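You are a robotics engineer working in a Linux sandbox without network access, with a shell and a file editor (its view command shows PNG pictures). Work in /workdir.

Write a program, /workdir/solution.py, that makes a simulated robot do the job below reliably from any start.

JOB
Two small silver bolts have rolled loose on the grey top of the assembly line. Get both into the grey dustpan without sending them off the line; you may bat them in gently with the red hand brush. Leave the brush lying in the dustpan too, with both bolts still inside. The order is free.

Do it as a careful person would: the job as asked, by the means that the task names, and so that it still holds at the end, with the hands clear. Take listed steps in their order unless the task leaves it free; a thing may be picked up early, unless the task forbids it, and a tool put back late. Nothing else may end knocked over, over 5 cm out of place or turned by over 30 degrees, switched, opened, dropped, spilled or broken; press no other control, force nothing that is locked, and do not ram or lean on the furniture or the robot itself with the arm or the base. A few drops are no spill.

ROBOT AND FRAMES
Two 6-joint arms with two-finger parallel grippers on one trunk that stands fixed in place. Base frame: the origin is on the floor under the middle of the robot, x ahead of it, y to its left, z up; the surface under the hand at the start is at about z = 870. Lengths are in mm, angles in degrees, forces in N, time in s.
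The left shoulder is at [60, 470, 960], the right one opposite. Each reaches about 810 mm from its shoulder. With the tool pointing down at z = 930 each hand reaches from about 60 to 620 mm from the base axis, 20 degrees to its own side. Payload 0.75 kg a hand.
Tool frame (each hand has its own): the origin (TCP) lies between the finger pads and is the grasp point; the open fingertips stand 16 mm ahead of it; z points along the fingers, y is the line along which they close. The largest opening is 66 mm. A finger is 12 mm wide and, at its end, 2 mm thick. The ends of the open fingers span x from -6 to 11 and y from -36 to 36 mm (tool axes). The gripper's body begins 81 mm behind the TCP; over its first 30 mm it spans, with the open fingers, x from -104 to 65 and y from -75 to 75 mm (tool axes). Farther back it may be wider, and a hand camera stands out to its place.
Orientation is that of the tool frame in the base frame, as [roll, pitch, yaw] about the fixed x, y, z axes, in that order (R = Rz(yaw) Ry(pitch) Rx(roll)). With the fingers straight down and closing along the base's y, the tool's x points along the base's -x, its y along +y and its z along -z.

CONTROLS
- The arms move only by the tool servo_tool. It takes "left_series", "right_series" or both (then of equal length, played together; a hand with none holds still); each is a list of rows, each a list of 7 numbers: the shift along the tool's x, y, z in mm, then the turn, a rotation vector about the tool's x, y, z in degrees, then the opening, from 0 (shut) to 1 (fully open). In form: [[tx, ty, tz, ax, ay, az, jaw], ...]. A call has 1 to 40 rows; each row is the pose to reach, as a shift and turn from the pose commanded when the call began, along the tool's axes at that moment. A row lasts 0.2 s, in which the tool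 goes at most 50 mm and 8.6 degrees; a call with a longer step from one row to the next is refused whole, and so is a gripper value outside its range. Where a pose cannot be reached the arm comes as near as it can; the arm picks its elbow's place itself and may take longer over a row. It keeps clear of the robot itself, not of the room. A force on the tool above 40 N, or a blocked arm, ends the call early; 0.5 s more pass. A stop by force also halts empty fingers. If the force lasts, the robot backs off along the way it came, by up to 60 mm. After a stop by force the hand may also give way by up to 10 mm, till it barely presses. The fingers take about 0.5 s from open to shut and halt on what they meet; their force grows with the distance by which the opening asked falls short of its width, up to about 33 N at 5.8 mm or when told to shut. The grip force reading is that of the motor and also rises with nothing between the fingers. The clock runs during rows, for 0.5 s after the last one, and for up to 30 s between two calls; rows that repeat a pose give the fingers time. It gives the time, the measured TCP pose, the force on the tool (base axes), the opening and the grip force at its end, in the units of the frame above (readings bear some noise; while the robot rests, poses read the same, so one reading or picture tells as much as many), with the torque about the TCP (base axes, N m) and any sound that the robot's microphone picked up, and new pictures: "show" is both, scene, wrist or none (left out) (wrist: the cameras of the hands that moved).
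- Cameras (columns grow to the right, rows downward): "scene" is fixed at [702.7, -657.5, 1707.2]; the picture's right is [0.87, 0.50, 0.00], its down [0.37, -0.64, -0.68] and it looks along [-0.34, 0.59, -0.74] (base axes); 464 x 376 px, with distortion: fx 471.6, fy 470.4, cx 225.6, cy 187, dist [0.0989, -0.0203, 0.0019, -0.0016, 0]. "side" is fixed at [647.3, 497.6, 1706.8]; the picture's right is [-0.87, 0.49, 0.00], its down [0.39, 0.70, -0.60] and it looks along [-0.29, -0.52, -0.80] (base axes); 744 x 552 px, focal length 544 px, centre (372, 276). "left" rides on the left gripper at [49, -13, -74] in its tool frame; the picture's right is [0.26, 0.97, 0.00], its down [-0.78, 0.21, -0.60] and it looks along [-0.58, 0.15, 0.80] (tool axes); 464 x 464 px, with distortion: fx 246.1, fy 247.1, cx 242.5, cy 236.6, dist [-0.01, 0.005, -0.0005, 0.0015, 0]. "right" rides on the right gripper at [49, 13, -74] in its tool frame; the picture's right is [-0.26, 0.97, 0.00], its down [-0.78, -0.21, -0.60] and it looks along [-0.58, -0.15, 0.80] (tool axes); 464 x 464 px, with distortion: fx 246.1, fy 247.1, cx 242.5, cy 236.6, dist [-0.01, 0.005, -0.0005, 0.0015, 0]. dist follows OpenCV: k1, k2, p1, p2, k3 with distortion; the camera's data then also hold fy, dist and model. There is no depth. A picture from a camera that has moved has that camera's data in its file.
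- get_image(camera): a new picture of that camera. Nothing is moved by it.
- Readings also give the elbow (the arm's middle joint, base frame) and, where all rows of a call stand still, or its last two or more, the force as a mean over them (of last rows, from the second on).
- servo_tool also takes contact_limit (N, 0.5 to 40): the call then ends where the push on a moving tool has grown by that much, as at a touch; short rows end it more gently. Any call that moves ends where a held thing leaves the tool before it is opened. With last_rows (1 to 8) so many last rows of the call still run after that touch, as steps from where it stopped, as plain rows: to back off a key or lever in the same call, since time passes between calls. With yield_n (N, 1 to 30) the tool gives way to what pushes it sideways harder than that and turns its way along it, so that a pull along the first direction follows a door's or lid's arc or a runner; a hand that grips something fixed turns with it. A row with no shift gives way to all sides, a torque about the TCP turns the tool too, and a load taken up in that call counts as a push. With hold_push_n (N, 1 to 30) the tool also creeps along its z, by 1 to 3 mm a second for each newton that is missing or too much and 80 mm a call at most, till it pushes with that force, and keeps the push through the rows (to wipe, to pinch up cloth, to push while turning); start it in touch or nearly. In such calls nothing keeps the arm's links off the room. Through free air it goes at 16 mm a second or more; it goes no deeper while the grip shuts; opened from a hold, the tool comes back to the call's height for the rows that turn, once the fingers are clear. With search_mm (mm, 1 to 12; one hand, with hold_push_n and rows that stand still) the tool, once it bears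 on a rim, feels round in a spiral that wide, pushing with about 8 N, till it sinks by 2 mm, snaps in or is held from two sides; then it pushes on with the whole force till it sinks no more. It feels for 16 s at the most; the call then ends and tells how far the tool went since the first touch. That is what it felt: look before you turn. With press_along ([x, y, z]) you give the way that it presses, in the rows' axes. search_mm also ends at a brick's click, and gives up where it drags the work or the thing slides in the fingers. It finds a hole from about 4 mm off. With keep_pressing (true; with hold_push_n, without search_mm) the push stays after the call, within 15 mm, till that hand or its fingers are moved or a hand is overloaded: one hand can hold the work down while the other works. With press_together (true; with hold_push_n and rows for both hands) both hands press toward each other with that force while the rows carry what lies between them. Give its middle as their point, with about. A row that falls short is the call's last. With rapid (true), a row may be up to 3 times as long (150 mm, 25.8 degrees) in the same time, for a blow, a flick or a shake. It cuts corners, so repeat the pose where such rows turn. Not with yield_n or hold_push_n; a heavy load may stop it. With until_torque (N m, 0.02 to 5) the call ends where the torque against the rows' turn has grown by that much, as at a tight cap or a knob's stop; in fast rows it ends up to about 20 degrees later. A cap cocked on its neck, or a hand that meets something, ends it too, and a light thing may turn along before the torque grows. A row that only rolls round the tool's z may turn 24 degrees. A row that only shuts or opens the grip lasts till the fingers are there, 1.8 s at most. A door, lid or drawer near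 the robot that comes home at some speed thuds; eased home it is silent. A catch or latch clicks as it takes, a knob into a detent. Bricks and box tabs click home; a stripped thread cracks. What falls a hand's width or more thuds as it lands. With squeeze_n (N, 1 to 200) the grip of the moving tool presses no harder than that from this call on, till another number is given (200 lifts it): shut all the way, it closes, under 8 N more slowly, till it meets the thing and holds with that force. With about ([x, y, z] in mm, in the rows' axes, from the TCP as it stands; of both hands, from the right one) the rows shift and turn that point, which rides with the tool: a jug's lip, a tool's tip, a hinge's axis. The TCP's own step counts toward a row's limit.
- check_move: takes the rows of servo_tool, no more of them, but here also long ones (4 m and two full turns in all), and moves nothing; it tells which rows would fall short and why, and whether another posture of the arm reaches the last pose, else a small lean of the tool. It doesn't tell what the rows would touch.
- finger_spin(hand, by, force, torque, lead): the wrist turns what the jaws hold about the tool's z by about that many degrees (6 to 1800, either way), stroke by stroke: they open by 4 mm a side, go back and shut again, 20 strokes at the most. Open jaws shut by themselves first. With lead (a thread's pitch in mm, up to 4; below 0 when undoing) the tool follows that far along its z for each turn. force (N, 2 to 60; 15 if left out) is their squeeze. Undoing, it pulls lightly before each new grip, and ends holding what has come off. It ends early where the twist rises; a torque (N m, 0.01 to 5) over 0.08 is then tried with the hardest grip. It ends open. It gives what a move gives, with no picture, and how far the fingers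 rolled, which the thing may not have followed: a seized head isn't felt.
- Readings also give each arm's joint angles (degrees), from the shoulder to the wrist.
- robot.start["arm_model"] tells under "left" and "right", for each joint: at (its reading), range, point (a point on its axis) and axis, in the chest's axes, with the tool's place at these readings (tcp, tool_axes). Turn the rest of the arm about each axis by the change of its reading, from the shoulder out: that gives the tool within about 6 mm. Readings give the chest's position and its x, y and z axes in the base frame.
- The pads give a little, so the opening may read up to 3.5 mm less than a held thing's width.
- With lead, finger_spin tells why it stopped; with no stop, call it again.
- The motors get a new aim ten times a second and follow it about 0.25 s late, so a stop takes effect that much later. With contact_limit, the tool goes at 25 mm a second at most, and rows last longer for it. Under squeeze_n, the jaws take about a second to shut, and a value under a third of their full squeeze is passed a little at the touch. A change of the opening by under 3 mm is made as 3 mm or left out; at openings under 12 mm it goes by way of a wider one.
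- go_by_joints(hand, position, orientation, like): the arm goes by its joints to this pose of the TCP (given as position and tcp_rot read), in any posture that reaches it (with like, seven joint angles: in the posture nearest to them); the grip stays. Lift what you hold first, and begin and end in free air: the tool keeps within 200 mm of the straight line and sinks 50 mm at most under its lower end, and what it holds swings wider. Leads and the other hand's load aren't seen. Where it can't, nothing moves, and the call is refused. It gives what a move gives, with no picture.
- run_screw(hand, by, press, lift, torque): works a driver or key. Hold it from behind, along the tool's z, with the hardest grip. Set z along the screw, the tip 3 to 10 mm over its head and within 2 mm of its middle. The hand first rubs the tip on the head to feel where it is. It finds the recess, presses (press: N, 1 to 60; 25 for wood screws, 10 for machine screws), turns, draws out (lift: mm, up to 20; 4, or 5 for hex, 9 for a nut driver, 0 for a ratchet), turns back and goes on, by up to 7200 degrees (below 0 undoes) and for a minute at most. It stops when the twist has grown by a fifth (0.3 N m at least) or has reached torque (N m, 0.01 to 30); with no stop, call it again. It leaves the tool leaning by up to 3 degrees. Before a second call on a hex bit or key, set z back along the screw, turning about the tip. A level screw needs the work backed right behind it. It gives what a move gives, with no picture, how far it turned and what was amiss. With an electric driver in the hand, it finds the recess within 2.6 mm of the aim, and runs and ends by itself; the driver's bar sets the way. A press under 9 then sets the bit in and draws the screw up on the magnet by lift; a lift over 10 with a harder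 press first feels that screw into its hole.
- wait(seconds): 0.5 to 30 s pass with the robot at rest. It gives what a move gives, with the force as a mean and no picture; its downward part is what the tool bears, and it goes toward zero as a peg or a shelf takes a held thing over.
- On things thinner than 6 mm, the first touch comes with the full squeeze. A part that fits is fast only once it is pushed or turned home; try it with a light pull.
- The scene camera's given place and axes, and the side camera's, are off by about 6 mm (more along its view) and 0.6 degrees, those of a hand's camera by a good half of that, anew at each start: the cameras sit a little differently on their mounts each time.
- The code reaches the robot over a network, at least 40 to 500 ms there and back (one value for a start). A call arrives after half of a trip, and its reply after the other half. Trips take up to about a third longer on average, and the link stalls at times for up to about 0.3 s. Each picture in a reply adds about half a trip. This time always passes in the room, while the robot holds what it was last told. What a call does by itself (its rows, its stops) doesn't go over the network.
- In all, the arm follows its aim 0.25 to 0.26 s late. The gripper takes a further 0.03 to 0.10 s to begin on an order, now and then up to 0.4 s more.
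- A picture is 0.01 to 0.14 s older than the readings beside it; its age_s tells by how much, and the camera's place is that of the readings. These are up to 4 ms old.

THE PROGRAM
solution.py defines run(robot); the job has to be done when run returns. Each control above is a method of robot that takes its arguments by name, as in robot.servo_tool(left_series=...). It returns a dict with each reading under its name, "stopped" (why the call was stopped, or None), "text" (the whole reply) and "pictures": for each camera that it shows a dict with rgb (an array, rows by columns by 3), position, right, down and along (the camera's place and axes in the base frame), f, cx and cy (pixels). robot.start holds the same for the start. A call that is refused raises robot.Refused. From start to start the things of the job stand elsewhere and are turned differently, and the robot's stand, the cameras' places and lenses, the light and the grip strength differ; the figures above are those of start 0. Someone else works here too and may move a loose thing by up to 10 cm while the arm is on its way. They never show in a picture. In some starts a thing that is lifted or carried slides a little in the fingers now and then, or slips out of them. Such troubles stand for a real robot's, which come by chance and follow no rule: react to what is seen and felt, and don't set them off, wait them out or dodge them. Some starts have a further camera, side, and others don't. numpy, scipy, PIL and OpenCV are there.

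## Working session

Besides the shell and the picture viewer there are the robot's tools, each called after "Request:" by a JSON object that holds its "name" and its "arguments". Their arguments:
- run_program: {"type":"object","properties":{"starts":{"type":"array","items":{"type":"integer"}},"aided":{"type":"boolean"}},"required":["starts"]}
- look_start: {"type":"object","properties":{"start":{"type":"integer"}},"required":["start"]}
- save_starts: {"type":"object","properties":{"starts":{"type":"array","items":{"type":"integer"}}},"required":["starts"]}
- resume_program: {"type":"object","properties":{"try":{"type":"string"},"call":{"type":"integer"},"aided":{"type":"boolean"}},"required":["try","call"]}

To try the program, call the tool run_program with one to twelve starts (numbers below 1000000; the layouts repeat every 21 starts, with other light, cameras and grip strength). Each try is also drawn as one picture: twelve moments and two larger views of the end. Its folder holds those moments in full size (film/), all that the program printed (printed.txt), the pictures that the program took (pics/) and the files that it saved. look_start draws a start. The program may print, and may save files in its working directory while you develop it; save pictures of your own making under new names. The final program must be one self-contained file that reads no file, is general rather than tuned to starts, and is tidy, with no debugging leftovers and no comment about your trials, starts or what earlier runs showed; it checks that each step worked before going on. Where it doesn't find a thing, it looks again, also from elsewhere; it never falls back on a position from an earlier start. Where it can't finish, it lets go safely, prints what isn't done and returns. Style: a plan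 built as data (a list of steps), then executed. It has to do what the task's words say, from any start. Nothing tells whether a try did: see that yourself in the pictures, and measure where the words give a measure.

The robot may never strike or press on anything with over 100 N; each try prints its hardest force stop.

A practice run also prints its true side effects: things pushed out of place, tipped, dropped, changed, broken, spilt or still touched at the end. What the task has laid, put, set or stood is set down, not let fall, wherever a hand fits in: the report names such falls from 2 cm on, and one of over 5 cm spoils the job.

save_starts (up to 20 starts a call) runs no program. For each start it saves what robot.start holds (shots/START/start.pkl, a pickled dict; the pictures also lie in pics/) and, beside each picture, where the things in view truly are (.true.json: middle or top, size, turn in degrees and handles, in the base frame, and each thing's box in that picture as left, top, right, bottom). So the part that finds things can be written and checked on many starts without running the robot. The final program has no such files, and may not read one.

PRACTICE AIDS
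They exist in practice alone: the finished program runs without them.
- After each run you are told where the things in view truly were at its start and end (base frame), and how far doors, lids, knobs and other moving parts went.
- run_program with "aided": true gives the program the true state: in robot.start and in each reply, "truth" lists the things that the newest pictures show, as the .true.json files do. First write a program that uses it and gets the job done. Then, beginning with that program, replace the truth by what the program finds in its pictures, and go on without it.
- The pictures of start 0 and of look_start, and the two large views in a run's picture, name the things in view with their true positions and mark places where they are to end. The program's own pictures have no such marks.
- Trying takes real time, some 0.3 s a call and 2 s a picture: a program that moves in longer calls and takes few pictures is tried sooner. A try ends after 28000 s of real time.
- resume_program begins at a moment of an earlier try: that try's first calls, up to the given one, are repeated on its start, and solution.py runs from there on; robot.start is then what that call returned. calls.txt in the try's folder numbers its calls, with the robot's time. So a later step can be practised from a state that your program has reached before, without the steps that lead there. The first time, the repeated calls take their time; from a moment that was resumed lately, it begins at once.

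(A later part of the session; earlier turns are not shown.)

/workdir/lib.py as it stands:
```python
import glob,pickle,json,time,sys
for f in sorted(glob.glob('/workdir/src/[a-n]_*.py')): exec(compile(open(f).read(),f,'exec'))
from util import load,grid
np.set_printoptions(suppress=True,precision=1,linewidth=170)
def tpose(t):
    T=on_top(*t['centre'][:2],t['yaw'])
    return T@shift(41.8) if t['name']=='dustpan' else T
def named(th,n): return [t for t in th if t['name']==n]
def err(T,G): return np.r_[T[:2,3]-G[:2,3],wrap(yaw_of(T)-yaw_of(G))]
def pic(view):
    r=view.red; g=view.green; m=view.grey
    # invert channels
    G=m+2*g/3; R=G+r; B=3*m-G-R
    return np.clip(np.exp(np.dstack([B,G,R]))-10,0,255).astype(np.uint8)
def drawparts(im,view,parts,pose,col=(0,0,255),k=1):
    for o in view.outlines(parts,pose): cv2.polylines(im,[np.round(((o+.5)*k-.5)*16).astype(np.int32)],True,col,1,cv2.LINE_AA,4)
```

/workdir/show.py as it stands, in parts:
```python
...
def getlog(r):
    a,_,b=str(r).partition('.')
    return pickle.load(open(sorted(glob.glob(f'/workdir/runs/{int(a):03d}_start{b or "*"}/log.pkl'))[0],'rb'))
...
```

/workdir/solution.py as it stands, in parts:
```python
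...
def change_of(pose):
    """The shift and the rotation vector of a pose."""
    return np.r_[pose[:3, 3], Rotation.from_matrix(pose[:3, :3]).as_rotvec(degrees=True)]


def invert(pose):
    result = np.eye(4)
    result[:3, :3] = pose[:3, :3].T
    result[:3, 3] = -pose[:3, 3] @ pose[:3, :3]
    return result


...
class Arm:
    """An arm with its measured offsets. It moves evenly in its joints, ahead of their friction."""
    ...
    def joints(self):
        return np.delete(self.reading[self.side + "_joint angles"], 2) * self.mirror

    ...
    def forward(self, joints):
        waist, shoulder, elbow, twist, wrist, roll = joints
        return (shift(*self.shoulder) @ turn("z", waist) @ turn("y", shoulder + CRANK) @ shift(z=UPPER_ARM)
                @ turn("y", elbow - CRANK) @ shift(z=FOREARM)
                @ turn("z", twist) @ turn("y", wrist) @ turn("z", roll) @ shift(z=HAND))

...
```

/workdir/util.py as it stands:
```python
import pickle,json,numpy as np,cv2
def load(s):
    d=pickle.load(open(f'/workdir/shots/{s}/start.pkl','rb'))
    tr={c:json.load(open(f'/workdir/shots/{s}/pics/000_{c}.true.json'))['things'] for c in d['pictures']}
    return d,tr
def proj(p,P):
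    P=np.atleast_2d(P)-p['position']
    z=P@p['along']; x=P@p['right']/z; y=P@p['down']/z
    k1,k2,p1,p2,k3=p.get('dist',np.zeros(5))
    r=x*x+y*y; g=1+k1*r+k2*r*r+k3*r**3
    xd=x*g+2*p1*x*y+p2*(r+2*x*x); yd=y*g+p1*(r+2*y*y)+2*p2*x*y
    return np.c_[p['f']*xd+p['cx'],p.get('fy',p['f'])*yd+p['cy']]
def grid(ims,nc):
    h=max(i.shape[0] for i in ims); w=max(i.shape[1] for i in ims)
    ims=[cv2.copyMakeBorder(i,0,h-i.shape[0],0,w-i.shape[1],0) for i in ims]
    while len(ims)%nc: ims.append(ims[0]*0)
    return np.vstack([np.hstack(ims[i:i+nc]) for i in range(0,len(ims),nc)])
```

```bash
cd /workdir; sed -n 1,45p runs/010_start11/dev.txt | cut -c1-200; echo; tail -32 runs/010_start9/dev.txt | cut -c1-220
```

```text
[0 0] TRUTH terminal bolt [649. 218. 875.] 32
[0 0] TRUTH dustpan [482. -61. 902.] -12
[0 0] TRUTH terminal bolt [549. 161. 875.] -155
[0 0] TRUTH hand brush [ 634. -276.  909.] 175
[1 1] move l to [325. 723. 239.] err [0. 0. 0.] rot 0.0 w 66.0 el 76.2 F 2 T
[3 4] move r to [277. -86. 249.] err [ 0.  -0.6  0.5] rot 0.1 w 66.0 el 50.3 F 11 T
[5 9] move l to [290. 450. 270.] err [-3.9  0.7  6.2] rot 1.2 w 66.0 el 96.5 F 14
[8 16] move r to [ 437. -101.  222.] err [-0.6 -0.3  0.4] rot 0.1 w 66.0 el 59.8 F 22
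[9 16] look #0 right calibrate lean 22
[9 16] find_pan 0.74 n87 (521,-60,0 y-12)
[10 22] move r to [ 451. -139.  214.] err [ 0.  -0.3 -0.9] rot 0.2 w 66.0 el 61.2 F 21
[11 22] look #1 right calibrate lean 18
[11 22] find_pan 0.76 n88 (519,-68,0 y-11) d 8.5
[14 29] move r to [ 477. -116.  197.] err [0.3 0.2 1.3] rot 0.4 w 66.0 el 50.2 F 4
[15 29] look #2 right calibrate lean 19
[15 29] find_pan 0.78 n81 (519,-68,0 y-11) d 8.8
[16 37] move r to [ 478. -117.  197.] err [ 0.3 -0.7 -5.1] rot 0.7 w 66.0 el 50.6 F 18
[17 37] look #3 right calibrate lean 18
[17 37] find_pan 0.77 n96 (519,-58,0 y-11) d 2.4
[20 44] move r to [ 448. -142.  150.] err [   9.6    3.  -125.5] rot 13.3 w 65.4 el 87.7 F 36
[21 44] TRUTH dustpan [462. -59. 902.] -17
[21 44] look #4 right calibrate lean 17
[21 44] find_pan 0.67 n43 (503,-61,0 y-16) d 18.1
[21 44] measure_offsets right off [ 0.5 -0.1 -1.4 -0.8  2.7  4.4] cam [ 0.7  0.2  7.4 -0.8 -0.5  0.1] mount [ 1.3 -0.6 -1.9] pan (514,-65,0 y-15) misfit [3.3 2.7 2.8 7.8] scores [0.76, 0.78, 0.77, 0.6
[21 44] measure_offsets right off [-0.  -0.1 -0.1  0.3  1.1  1. ] cam [ 1.3  3.2  1.3  0.  -0.3  0. ] mount [ 1.3 -0.6 -1.9] pan (516,-65,0 y-12) misfit [0.8 0.8 1.1] scores [0.76, 0.78, 0.77]
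[21 44] study found  known 0+0 edges 339 828 brush (628,-270,0 y176)
[21 44] study found (542,170,0 y-155) known 0+1 edges 339 831 brush (628,-270,0 y176)
[21 44] study found (542,169,0 y-160) (638,227,0 y180) known 0+2 edges 318 831 brush (628,-270,0 y176)
[21 44] study found (395,-112,0 y82) known 0+3 edges 318 831 brush (628,-270,0 y176)
[22 52] move r to [ 451. -140.   88.] err [-2.   2.7 -0.6] rot 3.5 w 66.0 el 81.2 F 9
[23 56] move r to [ 517. -309.  249.] err [ 0.5 -0.8 -0. ] rot 0.4 w 66.0 el 54.2 F 8
[24 56] look #5 right sight_brush lean 14
[24 56] study found  known 0+3 edges 318 831 brush (626,-271,0 y176)
[24 56] plan_brush cost 33 [ 593. -269.   57.] lean 24 roll 0 open 66 q [ 24.  32.  73. -14.  54.  33.] u 33 place (48,12,3 y-132)
[25 61] move r to [ 293. -263.  297.] err [-3.8 -3.4  3.7] rot 0.5 w 66.0 el 100.6 F 15
[26 68] move l to [439.  40. 196.] err [ 0.  -0.7  2. ] rot 0.5 w 66.0 el 54.5 F 23
[27 68] look #6 left calibrate lean 26
[27 68] find_pan 0.83 n103 (499,-74,0 y-19) d 19.2
[28 74] move l to [435.  14. 168.] err [ 0.3  0.4 -1.3] rot 0.7 w 66.0 el 62.0 F 4
[29 74] look #7 left calibrate lean 35
[29 74] find_pan 0.81 n85 (500,-73,0 y-19) d 18.2
[30 82] move l to [466.  42. 168.] err [-0.6 -0.  -2.8] rot 0.4 w 66.0 el 62.2 F 6
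[31 82] look #8 left calibrate lean 35
[31 82] find_pan 0.75 n79 (503,-76,0 y-19) d 17.5
[32 87] move l to [456.  22. 150.] err [ 2.5 -2.2  3.6] rot 0.7 w 66.0 el 60.2 F 4

[116 253] move l to [380. 222. 127.] err [1.6 0.3 5. ] rot 1.1 w 65.9 el 83.5 F 10 T
[119 256] move r to [501.  21.  99.] err [0.4 0.1 0.7] rot 0.1 w 21.6 el 52.6 F 7
[120 256] TRUTH hand brush [526.  43. 940.] 43
[120 256] look #22 right check_grip lean 37
[120 256] check_grip [ 5.3  0.  -2.6 -0.  13.6 -0. ] match 0.95
[121 259] move r to [495.  13. 131.] err [  0.6   0.7 -13.6] rot 1.4 w 21.6 el 51.7 F 12
[122 261] move r to [506.  24. 111.] err [ -0.9   0.  -16.8] rot 1.9 w 21.6 el 59.0 F 6
[123 264] move l to [335. 254. 297.] err [-3.4  3.8  5.7] rot 1.0 w 65.9 el 96.9 F 16
[124 264] TRUTH hand brush [531.  48. 937.] 44
[124 264] look #23 left watch_pan lean 33
[124 264] find_pan 0.81 n84 (568,68,0 y165) d 1.6
[125 264] look #24 right check_grip lean 42
[125 264] check_grip [ 6.8  0.  -1.4  0.  14.1 -0. ] match 0.94
[126 267] move r to [506.  24. 120.] err [-0.4  0.3 -9.1] rot 0.8 w 21.6 el 55.5 F 11
[127 269] move r to [507.  24. 101.] err [-0.7 -0.4 -4.9] rot 1.0 w 21.6 el 60.7 F 31
[128 270] move r to [507.  24.  85.] err [-0.6  0.3 -3. ] rot 0.4 w 21.6 el 62.8 F 6
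[129 272] move r to [507.  24.  68.] err [-0.4 -0.  -0. ] rot 0.4 w 21.6 el 64.3 F 6 T
[130 273] grip r 54 -> 53.8 z 67.3 F 10
[131 275] move r to [507.  25.  92.] err [0.2 0.4 6.4] rot 0.6 w 53.8 el 61.6 F 8 T
[132 276] move r to [507.  25. 117.] err [ 0.5 -0.   5.2] rot 0.5 w 53.8 el 58.9 F 9
[132 276] let_go [507.  24.  71.] lean 44 roll 0 open 54 q [49. 40. 64. -7. 34.  6.]
[133 279] move r to [452. -45. 185.] err [-0.5 -0.3  8. ] rot 1.1 w 65.7 el 61.8 F 25
[134 279] TRUTH hand brush [501.  71. 895.] 36
[134 279] look #25 right inspect_pan lean 31
[134 279] find_pan 0.79 n87 (569,66,0 y165) d 3.3
[134 279] study found (579,13,0 y128) (613,56,0 y155) known 2+0 edges 345 843 brush (528,47,18 y36 up0.00)
[135 284] move r to [ 363. -151.  297.] err [-3.6 -3.5  8.1] rot 0.9 w 65.7 el 79.1 F 19
[136 287] move l to [418. 159. 257.] err [1.9 0.7 2.1] rot 0.5 w 65.9 el 53.2 F 28
[137 287] look #26 left sight_brush lean 11
[137 287] study found (582,5,0 y156) known 2+0 edges 342 843 brush (530,36,18 y37 up0.00)
[138 293] move l to [290. 450. 270.] err [-3.   0.4  3.6] rot 1.0 w 65.9 el 96.6 F 14
[139 298] move r to [ 290. -450.  270.] err [-3.4 -0.1  7. ] rot 1.7 w 65.7 el 96.7 F 11
```

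```bash
cd /workdir; python3 show.py 10.9 21 22 24 25 26 23
```

```text
(no output)
```

View /workdir/v/a.png

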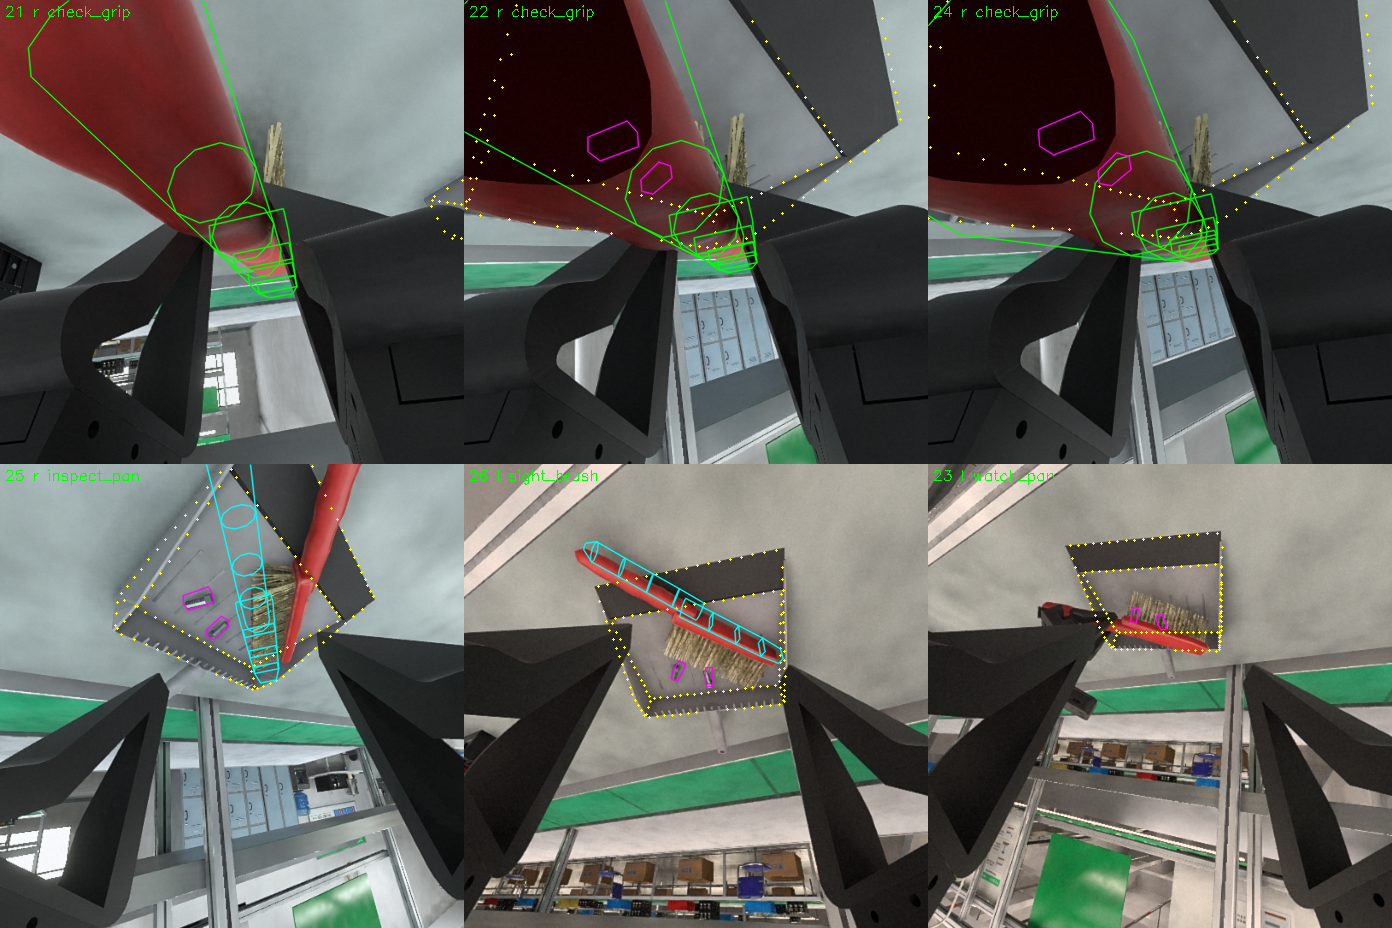

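```bash
cd /workdir; sed -n 12,26p runs/010_start11/calls.txt | cut -c1-400; cat > t40.py <<'E'
from show import *
L=getlog('10.11')
for i in range(6): print(i, L[i]['joints'])
E
python3 t40.py; grep -E "did not arrive|SETBACK" runs/010_start0/dev.txt | head -3;  grep -B12 -m1 "did not arrive" runs/010_start0/dev.txt | cut -c1-200; python3 -c "
import pickle,numpy as np
s=pickle.load(open('shots/0/start.pkl','rb'))
print(s['arm_model']['right'])"
```

```text
12 25.8 s servo_tool
13 27.4 s servo_tool
14 29.1 s servo_tool
15 29.2 s get_image
16 36.7 s servo_tool
17 36.8 s get_image
18 38.5 s servo_tool
19 39.9 s servo_tool
20 44.4 s servo_tool
21 44.5 s get_image
22 51.5 s servo_tool
23 55.5 s servo_tool
24 55.7 s get_image
25 61.3 s servo_tool
26 68.4 s servo_tool
0 [44.4 19.6 59.8  0.1 78.6 -0.1]
1 [40.2 19.2 61.2  0.  81.7 -0.2]
2 [37.  28.2 50.2  9.1 84.5 52.2]
3 [ 43.3  28.6  50.6  -8.9  84.6 -52.5]
4 [40.  25.7 87.7 -0.7 49.6 -2.6]
5 [19.1 18.9 54.2 -0.5 92.3 -1.6]
[46 119] __init__ SETBACK the fingers missed the bolt
[116 264] __init__ SETBACK the right arm did not arrive
[119 267] __init__ SETBACK the right arm did not arrive
[106 236] move l to [594.  50. 117.] err [ 1.  -0.8  0.4] rot 0.4 w 22.4 el 46.6 F 33
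[106 236] let_go [610.  38.  30.] lean 40 roll 0 open 23 q [-38.  52.  47.  -3.  39.   1.]
[108 241] move l to [475. 123. 214.] err [-0.8  0.4  2. ] rot 0.1 w 66.1 el 50.2 F 3
[109 241] TRUTH terminal bolt [619.  28. 879.] 165
[109 241] look #22 left inspect_pan lean 18
[109 241] find_pan 0.77 n105 (564,37,0 y86) d 1.5
[109 241] study found (578,0,0 y133) (631,34,0 y150) known 2+0 edges 252 735 brush (409,-351,0 y48)
[112 248] move l to [337. 232. 297.] err [-3.1  2.2 10.8] rot 1.5 w 66.1 el 93.1 F 16
[113 252] move r to [ 349. -372.  268.] err [ 0.2 -1.3  2.7] rot 0.6 w 66.1 el 84.9 F 18
[114 252] look #23 right sight_brush lean 2
[114 252] study found  known 2+0 edges 252 738 brush (410,-350,0 y48)
[114 252] plan_brush cost 93 [ 452. -303.   57.] lean 40 roll 0 open 66 q [ 30.  44.  56. -19. 120. 160.] u 63 place (48,-12,3 y132)
[116 264] __init__ SETBACK the right arm did not arrive
{'at': [59.89, 13.5, 0.0, 60.64, 0.02, 106.48, 59.81], 'range': [[-175.0, 175.0], [-104.0, 70.0], [0.0, 0.0], [2.0, 178.0], [-175.0, 175.0], [-105.0, 126.0], [-175.0, 175.0]], 'point': [[60.0, -470.0, -48.1], [60.0, -470.0, 0.0], [60.0, -470.0, 0.0], [124.2, -359.3, 277.8], [220.7, -192.9, 332.5], [268.9, -109.7, 359.8], [268.4, -110.6, 255.1]], 'axis': [[0.0, 0.0, 1.0], [-0.8651, 0.5017, 0.0], [0.0, 0.0, 0.0], [-0.8651, 0.5017, 0.0], [0.4826, 0.8321, 0.2733], [-0.8651, 0.5016, 0.0004], [-0.0057, -0.0091, -0.9999]], 'slides': [False, False, False, False, False, False, False], 'tcp': [267.9, -111.5, 160.1], 'tool_axes': [[-1.0, -0.0007, 0.0049], [-0.0007, 1.0, -0.0091], [-0.0049, -0.0091, -0.9999]]}
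```

```bash
cd /workdir; cat src/xbase.py | head -50; cat src/x3.py; cat lib.py | head -30; grep -A14 -m1 "did not arrive" runs/010_start0/dev.txt | cut -c1-200; sed -n 112,120p runs/010_start0/calls.txt
```

```text
import pickle, time
import numpy as np, cv2
from scipy.spatial.transform import Rotation as Rot

def rotz(a): return Rot.from_euler('z', a, degrees=True).as_matrix()
def roty(a): return Rot.from_euler('y', a, degrees=True).as_matrix()
DOWN = np.diag([-1., 1., -1.])
def tool(heading, tilt=0.): return rotz(heading) @ roty(-tilt) @ DOWN
LOG=[]
class Arm:
    def __init__(s, robot, side):
        s.robot, s.side = robot, side
        s.r = robot.start
        s.cp, s.cR = s.p.copy(), s.R.copy()
        s.jaw = 1.
        s.sh = np.array(robot.start['arm_model'][side]['point'][1])+np.array(robot.start['chest position'])
    @property
    def p(s): return np.array(s.r[s.side+'_position'], float)
    @property
    def R(s): return Rot.from_euler('xyz', s.r[s.side+'_tcp_rot'], degrees=True).as_matrix()
    def radial(s,p): return np.degrees(np.arctan2(p[1]-s.sh[1],p[0]-s.sh[0]))
    def go(s, p, R, jaw=None, step=30., show='none', hold=0, tag='', **kw):
        if jaw is not None: s.jaw = jaw
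        d = s.cR.T @ (np.array(p,float)-s.cp); w = Rot.from_matrix(s.cR.T@R).as_rotvec(degrees=True)
        n = int(min(40-hold,max(1,np.ceil(max(np.linalg.norm(d)/step, np.linalg.norm(w)/5.2)*1.0))))
        u = (1-np.cos(np.pi*np.arange(1,n+1)/n))/2
        rows=[[*map(float,d*a),*map(float,w*a),s.jaw] for a in u]; rows+= [rows[-1]]*hold
        if show!='none': kw['show']=show
        s.r = s.robot.servo_tool(**{s.side+'_series':rows}, **kw)
        s.cp, s.cR = np.array(p,float), R
        e=s.p-s.cp; er=Rot.from_matrix(s.R@s.cR.T).as_rotvec(degrees=True)
        print(f"{s.side} {tag} t={s.r['time_s']} cmd={np.round(s.cp)} err={np.round(e,1)} rot={np.round(er,1)} F={s.r[s.side+'_force']} w={s.r[s.side+'_grip_width']} q={s.r[s.side+'_joint angles']} stop={s.r['stopped']}")
        LOG.append(dict(side=s.side,tag=tag,cp=s.cp,cR=s.cR,r=s.r))
        return s.r
def thing(robot,name): return [t for t in robot.start['truth'] if t['name']==name]
def save(): pickle.dump(LOG,open('log.pkl','wb'))
A_,B_,C_,OFF=305.85,300.,200.,11.23
def ik(p,R,sh,side):
    W=np.asarray(p,float)-C_*R[:,2]-sh; h=np.degrees(np.arctan2(W[1],W[0])); r=np.hypot(W[0],W[1])
    c=(W@W-A_**2-B_**2)/(2*A_*B_)
    if c>np.cos(np.radians(16)): return None
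    b=np.arccos(c); al=np.arctan2(r,W[2])-np.arctan2(B_*np.sin(b),A_+B_*np.cos(b))
    M=(rotz(h)@roty(np.degrees(al+b))).T@R; e=Rot.from_matrix(M).as_euler('ZYZ',degrees=True); s=1 if side=='right' else -1
    return np.array([s*h,np.degrees(al)-OFF,np.degrees(b)+OFF,s*e[0],e[1],s*e[2]])
def fk(q,sh,side):
    s=1 if side=='right' else -1
    H=rotz(s*q[0]); F=H@roty(q[1]+q[2]); R=F@rotz(s*q[3])@roty(q[4])@rotz(s*q[5])
    return sh+A_*(H@roty(q[1]+OFF))[:,2]+B_*F[:,2]+C_*R[:,2],R

def run(robot):
    arm=Arm(robot,'right'); np.set_printoptions(suppress=True,precision=1); arm.opening=0
    def rep(tag,t0):
        r=arm.reading; print(tag,'q',arm.joints[[1,2,4]],'lag',(arm.joints-arm.command)[[1,2,4]],'F %.0f'%np.linalg.norm(r['right_force']),'z %.0f'%(arm.pose[2,3]-TOP),'dt %.1f'%(r['time_s']-t0),(r['stopped'] or '')[:80])
    def gj(c):
        pose=arm.forward(c); t0=arm.reading['time_s']
        try:
            arm.call("go_by_joints", hand='right', position=pose[:3, 3].tolist(),orientation=Rotation.from_matrix(pose[:3, :3]).as_euler("xyz", degrees=True).tolist(),like=np.insert(c*arm.mirror,2,0).tolist()); arm.command=c
        except Setback as e: print('  ',str(e)[:200])
        rep('gj',t0)
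    def sv(c,n):
        c0=arm.command; s=(1-np.cos(np.pi*np.arange(1,n+1)/n))/2; t0=arm.reading['time_s']
        try: arm.play(np.vstack([c0+np.outer(s,c-c0),c]))
        except Setback as e: pass
        rep('sv',t0)
        if arm.reading['stopped']: gj(c)
    q0=arm.joints.copy(); print(q0)
    def Q(sh,el): return np.array([q0[0],sh,el,q0[3],q0[[1,2,4]].sum()-sh-el,q0[5]])
    gj(Q(30,60)); 
    S=((45,30),(40,42),(42,38),(36,50),(45,30),(30,60))
    for sh,el in S: gj(Q(sh,el))
    for sh,el in S: sv(Q(sh,el),12)
import glob,pickle,json,time,sys
for f in sorted(glob.glob('/workdir/src/[a-n]_*.py')): exec(compile(open(f).read(),f,'exec'))
from util import load,grid
np.set_printoptions(suppress=True,precision=1,linewidth=170)
def tpose(t):
    T=on_top(*t['centre'][:2],t['yaw'])
    return T@shift(41.8) if t['name']=='dustpan' else T
def named(th,n): return [t for t in th if t['name']==n]
def err(T,G): return np.r_[T[:2,3]-G[:2,3],wrap(yaw_of(T)-yaw_of(G))]
def pic(view):
    r=view.red; g=view.green; m=view.grey
    # invert channels
    G=m+2*g/3; R=G+r; B=3*m-G-R
    return np.clip(np.exp(np.dstack([B,G,R]))-10,0,255).astype(np.uint8)
def drawparts(im,view,parts,pose,col=(0,0,255),k=1):
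    for o in view.outlines(parts,pose): cv2.polylines(im,[np.round(((o+.5)*k-.5)*16).astype(np.int32)],True,col,1,cv2.LINE_AA,4)
[116 264] __init__ SETBACK the right arm did not arrive
[117 265] move l to [334. 234. 308.] err [-1.1  0.9 -0.7] rot 0.1 w 66.1 el 93.5 F 7 T
[119 267] __init__ SETBACK the right arm did not arrive
[120 269] move l to [337. 232. 297.] err [-1.8  0.7  4.4] rot 0.6 w 66.1 el 93.5 F 7
[121 271] __init__ SETBACK the right arm did not arrive
[122 272] move l to [335. 232. 301.] err [ 0.4 -0.3 -1.1] rot 0.1 w 66.1 el 93.6 F 4 T
[124 275] move r to [ 448. -298.  238.] err [-0.6 -0.  -2.6] rot 0.3 w 66.1 el 50.0 F 12 T
[128 286] move r to [ 350. -371.  268.] err [-0.8 -0.1  3.2] rot 0.6 w 66.1 el 84.7 F 18
[129 286] look #24 right sight_brush lean 3
[129 286] study found  known 2+0 edges 252 738 brush (409,-350,0 y48)
[129 286] plan_brush cost 93 [ 452. -303.   57.] lean 40 roll 0 open 66 q [ 30.  44.  56. -19. 120. 160.] u 63 place (48,-12,3 y132)
[131 298] __init__ SETBACK the right arm did not arrive
[132 299] move l to [335. 232. 300.] err [-0.4  0.8  3.3] rot 0.5 w 66.1 el 93.4 F 2 T
[134 301] __init__ SETBACK the right arm did not arrive
[135 303] __init__ SETBACK the right arm did not arrive
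112 248.2 s servo_tool
113 252.0 s servo_tool
114 252.1 s get_image
115 261.8 s servo_tool
116 263.6 s servo_tool
117 265.1 s servo_tool
118 266.0 s go_by_joints
119 267.4 s servo_tool
120 269.0 s servo_tool
```

```bash
cd /workdir; cp solution.py sol_dev010.py; cat src/[a-f]_*.py > solution.py; cat >> solution.py <<'E'

def run(robot):
    np.set_printoptions(suppress=True,precision=1)
    for side in ('right','left'):
        arm=Arm(robot,side); shown=0
        for twist in (0,-25):
          for roll in (-170,-140,-110,-70,0,70,110,140,170):
            if twist and abs(roll) not in (0,170): continue
            q=arm.joints.copy(); q[0]=20; q[4]=80; q[3]=twist
            path=[np.r_[q[:5],arm.joints[5]],np.r_[q[:5],(arm.joints[5]+roll)/2]]+[np.r_[q[:4],w,roll] for w in range(80,127,2)]
            back=invert(arm.forward(arm.command))
            rows=[change_of(back@arm.forward(j)).tolist()+[1.0] for j in path]
            try: r=robot.check_move(**{side+'_series':rows}); t=r['text']
            except robot.Refused as e: t='REF '+str(e)
            print(side,twist,roll,t[:330 if shown<2 else 150].replace('\n',' | ')); shown+=1
E
```

```text
(no output)
```

Request:
{"name": "run_program", "arguments": {"starts": [0], "aided": true}}

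```text
start 0: the program ran to its end; ended at 4 s after 24 calls; force stops 0; side effects: none; picture: runs/011_start0/film.png
truly, at the start (base frame, mm): terminal bolt middle [554.0, 283.0, 875.0], turned 167.0 degrees; dustpan middle [560.0, -15.0, 902.0], turned 85.0 degrees; terminal bolt middle [525.0, 202.0, 875.0], turned -139.0 degrees; hand brush middle [403.0, -360.0, 909.0], turned 47.0 degrees
truly, at the end (base frame, mm): terminal bolt middle [554.0, 283.0, 875.0], turned 167.0 degrees; dustpan middle [560.0, -15.0, 902.0], turned 85.0 degrees; terminal bolt middle [525.0, 202.0, 875.0], turned -139.0 degrees; hand brush middle [403.0, -360.0, 909.0], turned 47.0 degrees
right 0 -170 right hand would fall short: row 3, 4, 5, 6, 7, 8, 9, 10, 11, 12, 13, 14, 15, 16, 17, 18, 19, 20, 21, 22, 23, 24, 25, 26 (row 3: joint 6 at its end (1 is at the shoulder); short by 1.0 mm and 14.0 degrees; another posture of the arm reaches the last pose)
right 0 -140 every row is in reach
right 0 -110 every row is in reach
right 0 -70 every row is in reach
right 0 0 every row is in reach
right 0 70 every row is in reach
right 0 110 every row is in reach
right 0 140 every row is in reach
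right 0 170 every row is in reach
right -25 -170 right hand would fall short: row 3, 4, 5, 6, 7, 8, 9, 10, 11, 12, 13, 14, 15, 16, 17, 18, 19, 20, 21, 22, 23 (row 3: joint 6 at its end (1 is at the s
right -25 0 every row is in reach
right -25 170 every row is in reach
left 0 -170 left hand would fall short: row 3, 4, 5, 6, 7, 8, 9, 10, 11, 12, 13, 14, 15, 16, 17, 18, 19, 20, 21, 22, 23, 24, 25, 26 (row 3: joint 6 at its end (1 is at the shoulder); short by 1.0 mm and 14.0 degrees; another posture of the arm reaches the last pose)
left 0 -140 every row is in reach
left 0 -110 every row is in reach
left 0 -70 every row is in reach
left 0 0 every row is in reach
left 0 70 every row is in reach
left 0 110 every row is in reach
left 0 140 every row is in reach
left 0 170 every row is in reach
left -25 -170 left hand would fall short: row 3, 4, 5, 6, 7, 8, 9, 10, 11, 12, 13, 14, 15, 16, 17, 18, 19, 20, 21, 22, 23, 24, 25, 26 (row 3: joint 6 at its end (1 
left -25 0 every row is in reach
left -25 170 every row is in reach
```

```bash
cd /workdir; cat > solution.py <<'E'
def run(robot):
    print(robot.start['text'][:1200])
E
cat > t41.py <<'E'
from show import *
L=getlog('10.0'); e=L[23]; print(e['joints'], e['calib'][1])
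E
python3 t41.py
```

```text
[ 19.7  -9.8  84.9  -5.  104.7   1.6] [-0.8  0.1 -0.1  4.7 -2.1 -1.4]
```

Request:
{"name": "resume_program", "arguments": {"try": "010_start0", "call": 116}}

```text
start 0: the program ran to its end; ended at 264 s after 0 calls; force stops 0; side effects: none; picture: runs/012_start0/film.png
truly, at the start (base frame, mm): terminal bolt middle [554.0, 283.0, 875.0], turned 167.0 degrees; dustpan middle [560.0, -15.0, 902.0], turned 85.0 degrees; terminal bolt middle [525.0, 202.0, 875.0], turned -139.0 degrees; hand brush middle [403.0, -360.0, 909.0], turned 47.0 degrees
truly, at the end (base frame, mm): terminal bolt middle [570.0, -5.0, 879.0], turned 138.0 degrees; dustpan middle [558.0, -14.0, 902.0], turned 86.0 degrees; terminal bolt middle [619.0, 28.0, 879.0], turned 165.0 degrees; hand brush middle [403.0, -360.0, 909.0], turned 47.0 degrees; wired breaker chassis middle [514.0, -568.0, 915.0], turned -91.0 degrees; wired breaker chassis middle [518.0, -686.0, 915.0], turned -92.0 degrees; wired breaker chassis middle [336.0, -687.0, 915.0], turned -89.0 degrees
time_s: 263.6
left_position: [329.6, 224.6, 1182.3]
left_tcp_rot: [-176.9, 36.0, 139.5]
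left_force: [4.8, -4.3, 2.8]
left_torque: [0.04, 0.09, -0.04]
left_grip_width: 66.1
left_grasp_force: 0.0
left_joint angles: [40.6, -19.1, 0.0, 93.5, 3.2, 69.7, -1.0]
left_elbow: [28.1, 496.9, 1263.0]
right_position: [442.7, -306.0, 1093.4]
right_tcp_rot: [-177.2, 24.1, 67.5]
right_force: [3.4, 1.1, -7.6]
right_torque: [0.25, -0.22, 0.14]
right_grip_width: 66.1
right_grasp_force: 0.1
right_joint angles: [29.1, 28.4, 0.0, 46.1, -15.3, 125.5, 135.5]
right_elbow: [229.8, -375.1, 1196.0]
right hand out of reach, approached as far as the arm can: row 6 (row 6: joint 5 at its end (1 is at the shoulder); short by 11.0 mm and 4.0 degrees)
right joints allow a turn about the tool's z of: [40.0, -310.0]
chest position: [-0.2, -0.2, 959.8]
chest axes: [[1.0, 0.0, 0.0], [0.0, 1.0, 0.0], [0.0, 0.0, 1.0]]
```

```bash
cd /workdir; cat > solution.py <<'E'
import numpy as np, cv2
def run(robot):
    ims=[]
    def snap(tag):
        r=robot.get_image(camera='left'); im=r['pictures']['left']['rgb'][90:270,80:330,::-1]
        ims.append(cv2.resize(im,None,fx=2,fy=2,interpolation=cv2.INTER_CUBIC)); print(tag,[ {k:v for k,v in t.items() if k not in('name','size','handles')} for t in r['truth'] if t['name']=='hand brush'])
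    print([k for k in robot.start if not k.startswith('left')])
    snap('down')
    for j in (.36,.42,.55,.82):
        r=robot.servo_tool(right_series=[[0,0,0,0,0,0,j]]*3); snap(r['right_grip_width'])
    robot.wait(seconds=2); snap('wait')
    cv2.imwrite('seq.png',np.vstack([np.hstack(ims[:3]),np.hstack(ims[3:])]))
E
```

```text
(no output)
```

Request:
{"name": "resume_program", "arguments": {"try": "010_start9", "call": 129, "aided": true}}

```text
start 9: the program ran to its end; ended at 282 s after 11 calls; force stops 0; side effects: bench brush is still touched; picture: runs/013_start9/film.png
truly, at the start (base frame, mm): terminal bolt middle [571.0, 308.0, 875.0], turned 143.0 degrees; dustpan middle [609.0, 52.0, 902.0], turned 164.0 degrees; terminal bolt middle [661.0, 298.0, 875.0], turned -18.0 degrees; hand brush middle [518.0, -289.0, 909.0], turned 16.0 degrees
truly, at the end (base frame, mm): terminal bolt middle [611.0, 49.0, 878.0], turned 168.0 degrees; dustpan middle [609.0, 52.0, 902.0], turned 164.0 degrees; terminal bolt middle [577.0, 5.0, 879.0], turned -43.0 degrees; hand brush middle [516.0, 60.0, 897.0], turned 77.0 degrees
['stopped', 'text', 'time_s', 'right_position', 'right_tcp_rot', 'right_force', 'right_torque', 'right_grip_width', 'right_grasp_force', 'right_joint angles', 'right_elbow', "right joints allow a turn about the tool's z of", 'chest position', 'chest axes', 'truth', 'pictures', 'arm_model']
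down [{'centre': [532.0, 49.0, 913.0], 'yaw': 44.0, 'tilt': 2, 'foot_top_z': [870.0, 957.0]}]
21.8 [{'centre': [532.0, 50.0, 913.0], 'yaw': 43.0, 'tilt': 2, 'foot_top_z': [870.0, 957.0]}]
27.7 [{'centre': [533.0, 50.0, 913.0], 'yaw': 47.0, 'tilt': 14, 'foot_top_z': [867.0, 960.0]}]
36.8 [{'centre': [533.0, 50.0, 913.0], 'yaw': 48.0, 'tilt': 17, 'foot_top_z': [868.0, 959.0]}]
53.8 [{'centre': [529.0, 58.0, 907.0], 'yaw': 67.0, 'tilt': 44, 'foot_top_z': [866.0, 949.0]}]
wait [{'centre': [516.0, 60.0, 897.0], 'yaw': 77.0, 'tilt': 65, 'foot_top_z': [860.0, 934.0]}]
```

View /workdir/runs/013_start9/seq.png

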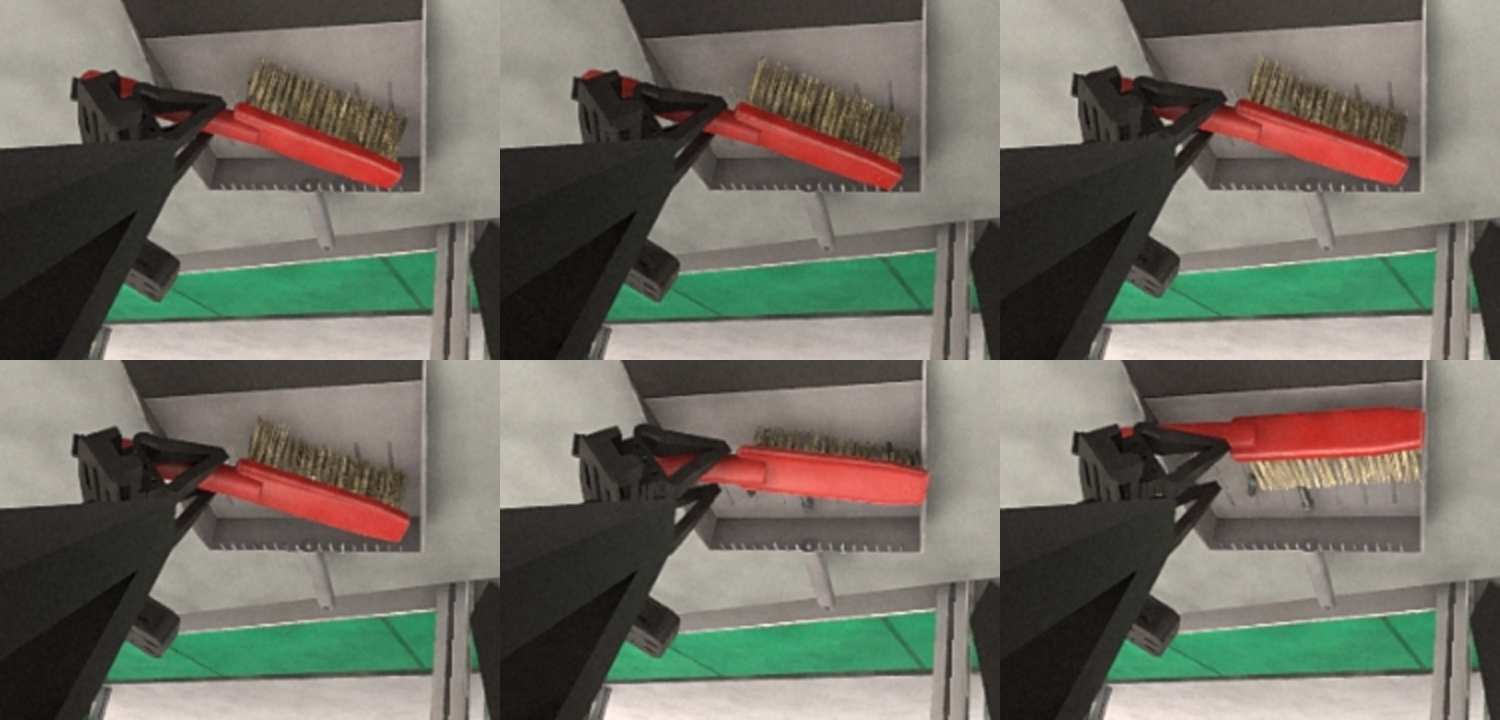

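```bash
cd /workdir; for f in runs/010_start*/dev.txt; do echo $f; grep -B2 -A1 " ease " $f | grep -v '^--' | sed -E 's/^\[[0-9 ]+\] //; s/move . to \[ *[0-9.]+ +[-0-9.]+ +([-0-9.]+)\] err \[ *[-0-9.]+ +[-0-9.]+ +([-0-9.]+) *\] rot [0-9.]+ w [0-9.]+ el ([0-9.]+) F ([0-9]+) T/to \1 e \2 el \3 F \4;/' | paste - - - - | tr -s ' \t' ' ' | cut -c1-170; done
```

```text
runs/010_start0/dev.txt
to 14. e 3.2 el 65.6 F 15; to 10. e 6.7 el 65.7 F 21; ease z 23.7 F [-18.1, 6.4, -3.3] grip l 0 -> 0.0 z 29.0 F 11
to 14. e 3.3 el 65.4 F 14; to 10. e 6.2 el 65.8 F 22; ease z 17.1 F [6.9, -2.3, 0.1] grip l 0 -> 6.7 z 16.6 F 17
to 14. e 3.7 el 62.6 F 10; to 10. e 7.1 el 63.1 F 24; ease z 17.5 F [16.7, -9.8, 2.9] grip l 0 -> 6.7 z 17.5 F 11
runs/010_start1/dev.txt
to 14. e 4.1 el 88.6 F 15; to 10. e 8.1 el 88.6 F 22; ease z 18.1 F [-9.0, 3.6, -4.4] grip l 0 -> 6.5 z 18.6 F 10
to 14. e 4.8 el 109.3 F 18; to 10. e 8.7 el 109.6 F 26; ease z 18.7 F [-2.9, 3.5, -3.5] grip l 0 -> 6.5 z 19.2 F 1
runs/010_start10/dev.txt
to 16. e 2.9 el 41.2 F 13; to 12. e 6.6 el 42.0 F 26; ease z 18.6 F [26.1, -7.9, 6.0] grip l 0 -> 12.2 z 18.5 F 7
to 14. e 2.2 el 98.4 F 12; to 10. e 6.4 el 98.5 F 20; ease z 16.4 F [1.0, -1.1, -2.4] grip l 0 -> 6.5 z 16.9 F 3
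runs/010_start11/dev.txt
to 15. e 2.6 el 44.1 F 6; to 11. e 6.1 el 44.2 F 17; ease z 16.5 F [-2.3, 0.9, -1.4] grip l 0 -> 6.5 z 16.5 F 4
to 16. e 4.1 el 47.6 F 10; to 12. e 6.7 el 48.1 F 18; ease z 18.8 F [7.7, -6.1, 0.6] grip l 0 -> 6.6 z 21.1 F 15
runs/010_start4/dev.txt
to 14. e 3. el 109.2 F 16; to 10. e 7.5 el 109.4 F 21; ease z 17.7 F [5.5, -5.0, 0.6] grip l 0 -> 6.4 z 17.7 F 10
to 16. e 4.6 el 48.5 F 13; to 12. e 8.2 el 48.6 F 22; ease z 21.1 F [22.1, -8.5, 3.2] grip l 0 -> 11.9 z 20.6 F 23
runs/010_start9/dev.txt
to 14. e 3.8 el 61.0 F 24; to 10. e 7.6 el 61.4 F 24; ease z 18.5 F [-5.1, 2.9, -1.3] grip l 0 -> 6.7 z 18.5 F 5
to 16. e 4.5 el 47.3 F 29; to 12. e 8.2 el 47.8 F 23; ease z 19.8 F [28.7, -6.2, 4.4] grip l 0 -> 6.7 z 20.9 F 25
```

```bash
cd /workdir; grep -E "TRUTH|SETBACK" runs/010_start10/dev.txt | cut -c1-120; grep -B8 "no longer" runs/010_start10/dev.txt | cut -c1-200; echo; grep -E "TRUTH|SETBACK|study" runs/010_start1/dev.txt | cut -c1-170 | tail -32
```

```text
[0 0] TRUTH terminal bolt [369. 185. 875.] 150
[0 0] TRUTH dustpan [588. -13. 902.] -92
[0 0] TRUTH terminal bolt [613. 245. 875.] -106
[0 0] TRUTH hand brush [ 425. -325.  909.] 26
[52 132] TRUTH terminal bolt [516. -44. 932.] -42
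[68 157] TRUTH terminal bolt [529. -49. 879.] -44
[94 209] TRUTH terminal bolt [497. -71. 928.] 145
[110 234] TRUTH terminal bolt [502. -80. 879.] 145
[121 253] TRUTH hand brush [ 425. -326.  930.] 26
[129 270] TRUTH hand brush [ 547. -120.  952.] 27
[144 294] TRUTH hand brush [ 557. -113.  913.] 28
[179 380] __init__ SETBACK the bolt is no longer where it was seen
[175 367] study found (504,-66,0 y114) (531,-41,0 y140) known 2+0 edges 243 735 brush (560,-105,0 y28)
[176 371] move r to [320. -93. 219.] err [ 1.8  1.3 -4. ] rot 0.4 w 65.9 el 55.9 F 8
[177 371] look #40 right search lean 2
[177 371] study found (500,-578,0 y-169) known 2+1 edges 240 735 brush (560,-105,0 y28)
[177 371] plan_bolt_grasp (500,-578,0 y-169) cost inf 
[178 380] move r to [ 439. -563.  182.] err [-0.6  1.2  1.9] rot 0.4 w 65.9 el 93.6 F 19
[179 380] look #41 right take_bolt lean 10
[179 380] study found (591,-733,0 y159) known 2+1 edges 240 735 brush (560,-105,0 y28)
[179 380] __init__ SETBACK the bolt is no longer where it was seen

[115 288] study found  known 1+0 edges 249 741 brush (405,-332,0 y-24)
[115 288] __init__ SETBACK the dustpan does not show what was put into it
[122 302] study found  known 1+0 edges 249 741 brush (405,-332,0 y-24)
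[124 306] study found  known 1+0 edges 249 744 brush (405,-332,0 y-24)
[126 310] study found  known 1+0 edges 252 744 brush (405,-332,0 y-24)
[129 320] study found  known 1+0 edges 252 744 brush (405,-332,0 y-24)
[131 323] study found  known 1+0 edges 252 744 brush (405,-332,0 y-24)
[133 328] study found  known 1+0 edges 246 741 brush (403,-332,0 y-23)
[136 336] study found (564,12,0 y127) known 2+0 edges 246 744 brush (403,-332,0 y-23)
[138 340] study found  known 2+0 edges 246 744 brush (403,-332,0 y-23)
[140 344] study found (570,10,0 y124) known 2+0 edges 246 744 brush (403,-332,0 y-23)
[143 356] study found  known 2+0 edges 246 744 brush (403,-332,0 y-23)
[145 360] study found  known 2+0 edges 246 741 brush (403,-332,0 y-23)
[147 364] study found  known 2+0 edges 243 741 brush (400,-332,0 y-23)
[150 378] study found  known 2+0 edges 243 744 brush (400,-332,0 y-23)
[152 382] study found  known 2+0 edges 243 744 brush (400,-332,0 y-23)
[154 387] study found  known 2+0 edges 246 744 brush (400,-332,0 y-23)
[157 398] study found  known 2+0 edges 246 744 brush (400,-332,0 y-23)
[159 402] study found  known 2+0 edges 246 744 brush (400,-332,0 y-23)
[161 407] study found  known 2+0 edges 243 744 brush (400,-332,0 y-23)
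[164 420] study found  known 2+0 edges 243 744 brush (400,-332,0 y-23)
[168 427] study found  known 2+0 edges 243 744 brush (400,-332,0 y-23)
[172 435] study found  known 2+0 edges 246 744 brush (400,-332,0 y-23)
[175 447] study found  known 2+0 edges 246 744 brush (402,-325,0 y-24)
[177 451] study found  known 2+0 edges 246 744 brush (402,-325,0 y-24)
[179 456] study found (579,6,0 y124) known 2+0 edges 243 744 brush (398,-330,0 y-24)
[179 456] __init__ SETBACK no loose bolt was found
[185 466] study found  known 2+0 edges 246 744 brush (405,-332,0 y-24)
[194 486] TRUTH hand brush [ 403. -325.  928.] -21
[201 506] TRUTH hand brush [595. -31. 954.] -123
[216 534] TRUTH hand brush [606. -21. 913.] -123
[216 534] study found  known 2+0 edges 246 744 brush (612,-31,0 y-126)
```

```bash
cd /workdir; grep -E "look #|let_go|TRUTH|plan_bolt_rel" runs/010_start1/dev.txt | sed -n 18,40p | cut -c1-150;  grep -E "look #|study" runs/010_start10/dev.txt | paste - - | tr -s ' \t' ' '| grep -A6 "\[14[0-9]" | cut -c1-170 | head; python3 show.py 10.1 19 20 21 22 10.10 24 25 raw
```

```text
[45 127] plan_bolt_release cost 49 [560.  16.  29.] lean 35 roll 0 open 22 q [-36.  57.  36. -24.  61.  42.] in pan [-10.   60.   17.5]
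[54 148] TRUTH terminal bolt [555.  19. 932.] -70
[54 148] look #13 right watch_pan lean 32
[62 165] let_go [560.  16.  29.] lean 35 roll 0 open 22 q [-36.  57.  36. -24.  61.  42.]
[68 176] TRUTH terminal bolt [567.   8. 879.] -69
[68 176] look #14 left inspect_pan lean 30
[70 184] look #15 left search lean 3
[72 187] look #16 left search lean 18
[74 192] look #17 left search lean 3
[76 197] look #18 left take_bolt lean 11
[78 201] look #19 left take_bolt lean 0
[85 212] plan_bolt_release cost 72 [540.  39.  35.] lean 24 roll 0 open 22 q [-37.  56.  33. -15.  73.  36.] in pan [-20.   80.   23.2]
[93 232] TRUTH terminal bolt [532.  45. 935.] 110
[93 232] look #20 right watch_pan lean 32
[103 249] let_go [540.  39.  35.] lean 24 roll 0 open 22 q [-37.  56.  33. -15.  73.  36.]
[109 260] TRUTH terminal bolt [542.  36. 879.] 110
[109 260] look #21 left inspect_pan lean 21
[111 268] look #22 left inspect_pan lean 34
[113 280] look #23 left inspect_pan lean 35
[115 288] look #24 left inspect_pan lean 30
[122 302] look #25 left search lean 3
[124 306] look #26 left search lean 18
[126 310] look #27 left search lean 3
[130 270] look #27 right check_grip lean 25 [144 294] look #28 right inspect_pan lean 15
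[144 294] study found (529,-41,0 y141) known 1+0 edges 243 735 brush (558,-105,0 y28) [147 306] look #29 left search lean 2
[147 306] study found known 1+0 edges 243 735 brush (558,-105,0 y28) [150 310] look #30 left search lean 18
[150 310] study found known 1+0 edges 243 735 brush (558,-105,0 y28) [152 315] look #31 left search lean 3
[152 315] study found known 1+0 edges 243 735 brush (558,-105,0 y28) [155 324] look #32 right search lean 2
[155 324] study found (505,-67,0 y116) (531,-41,0 y134) known 2+0 edges 243 735 brush (558,-105,0 y28) [157 327] look #33 right search lean 18
[157 327] study found known 2+0 edges 243 735 brush (558,-105,0 y28) [159 332] look #34 right search lean 3
[159 332] study found known 2+0 edges 243 735 brush (558,-105,0 y28) [162 340] look #35 left search lean 10
[162 340] study found (506,-71,0 y107) (530,-44,0 y142) known 2+0 edges 243 735 brush (556,-108,0 y30) [166 345] look #36 left search lean 26
```

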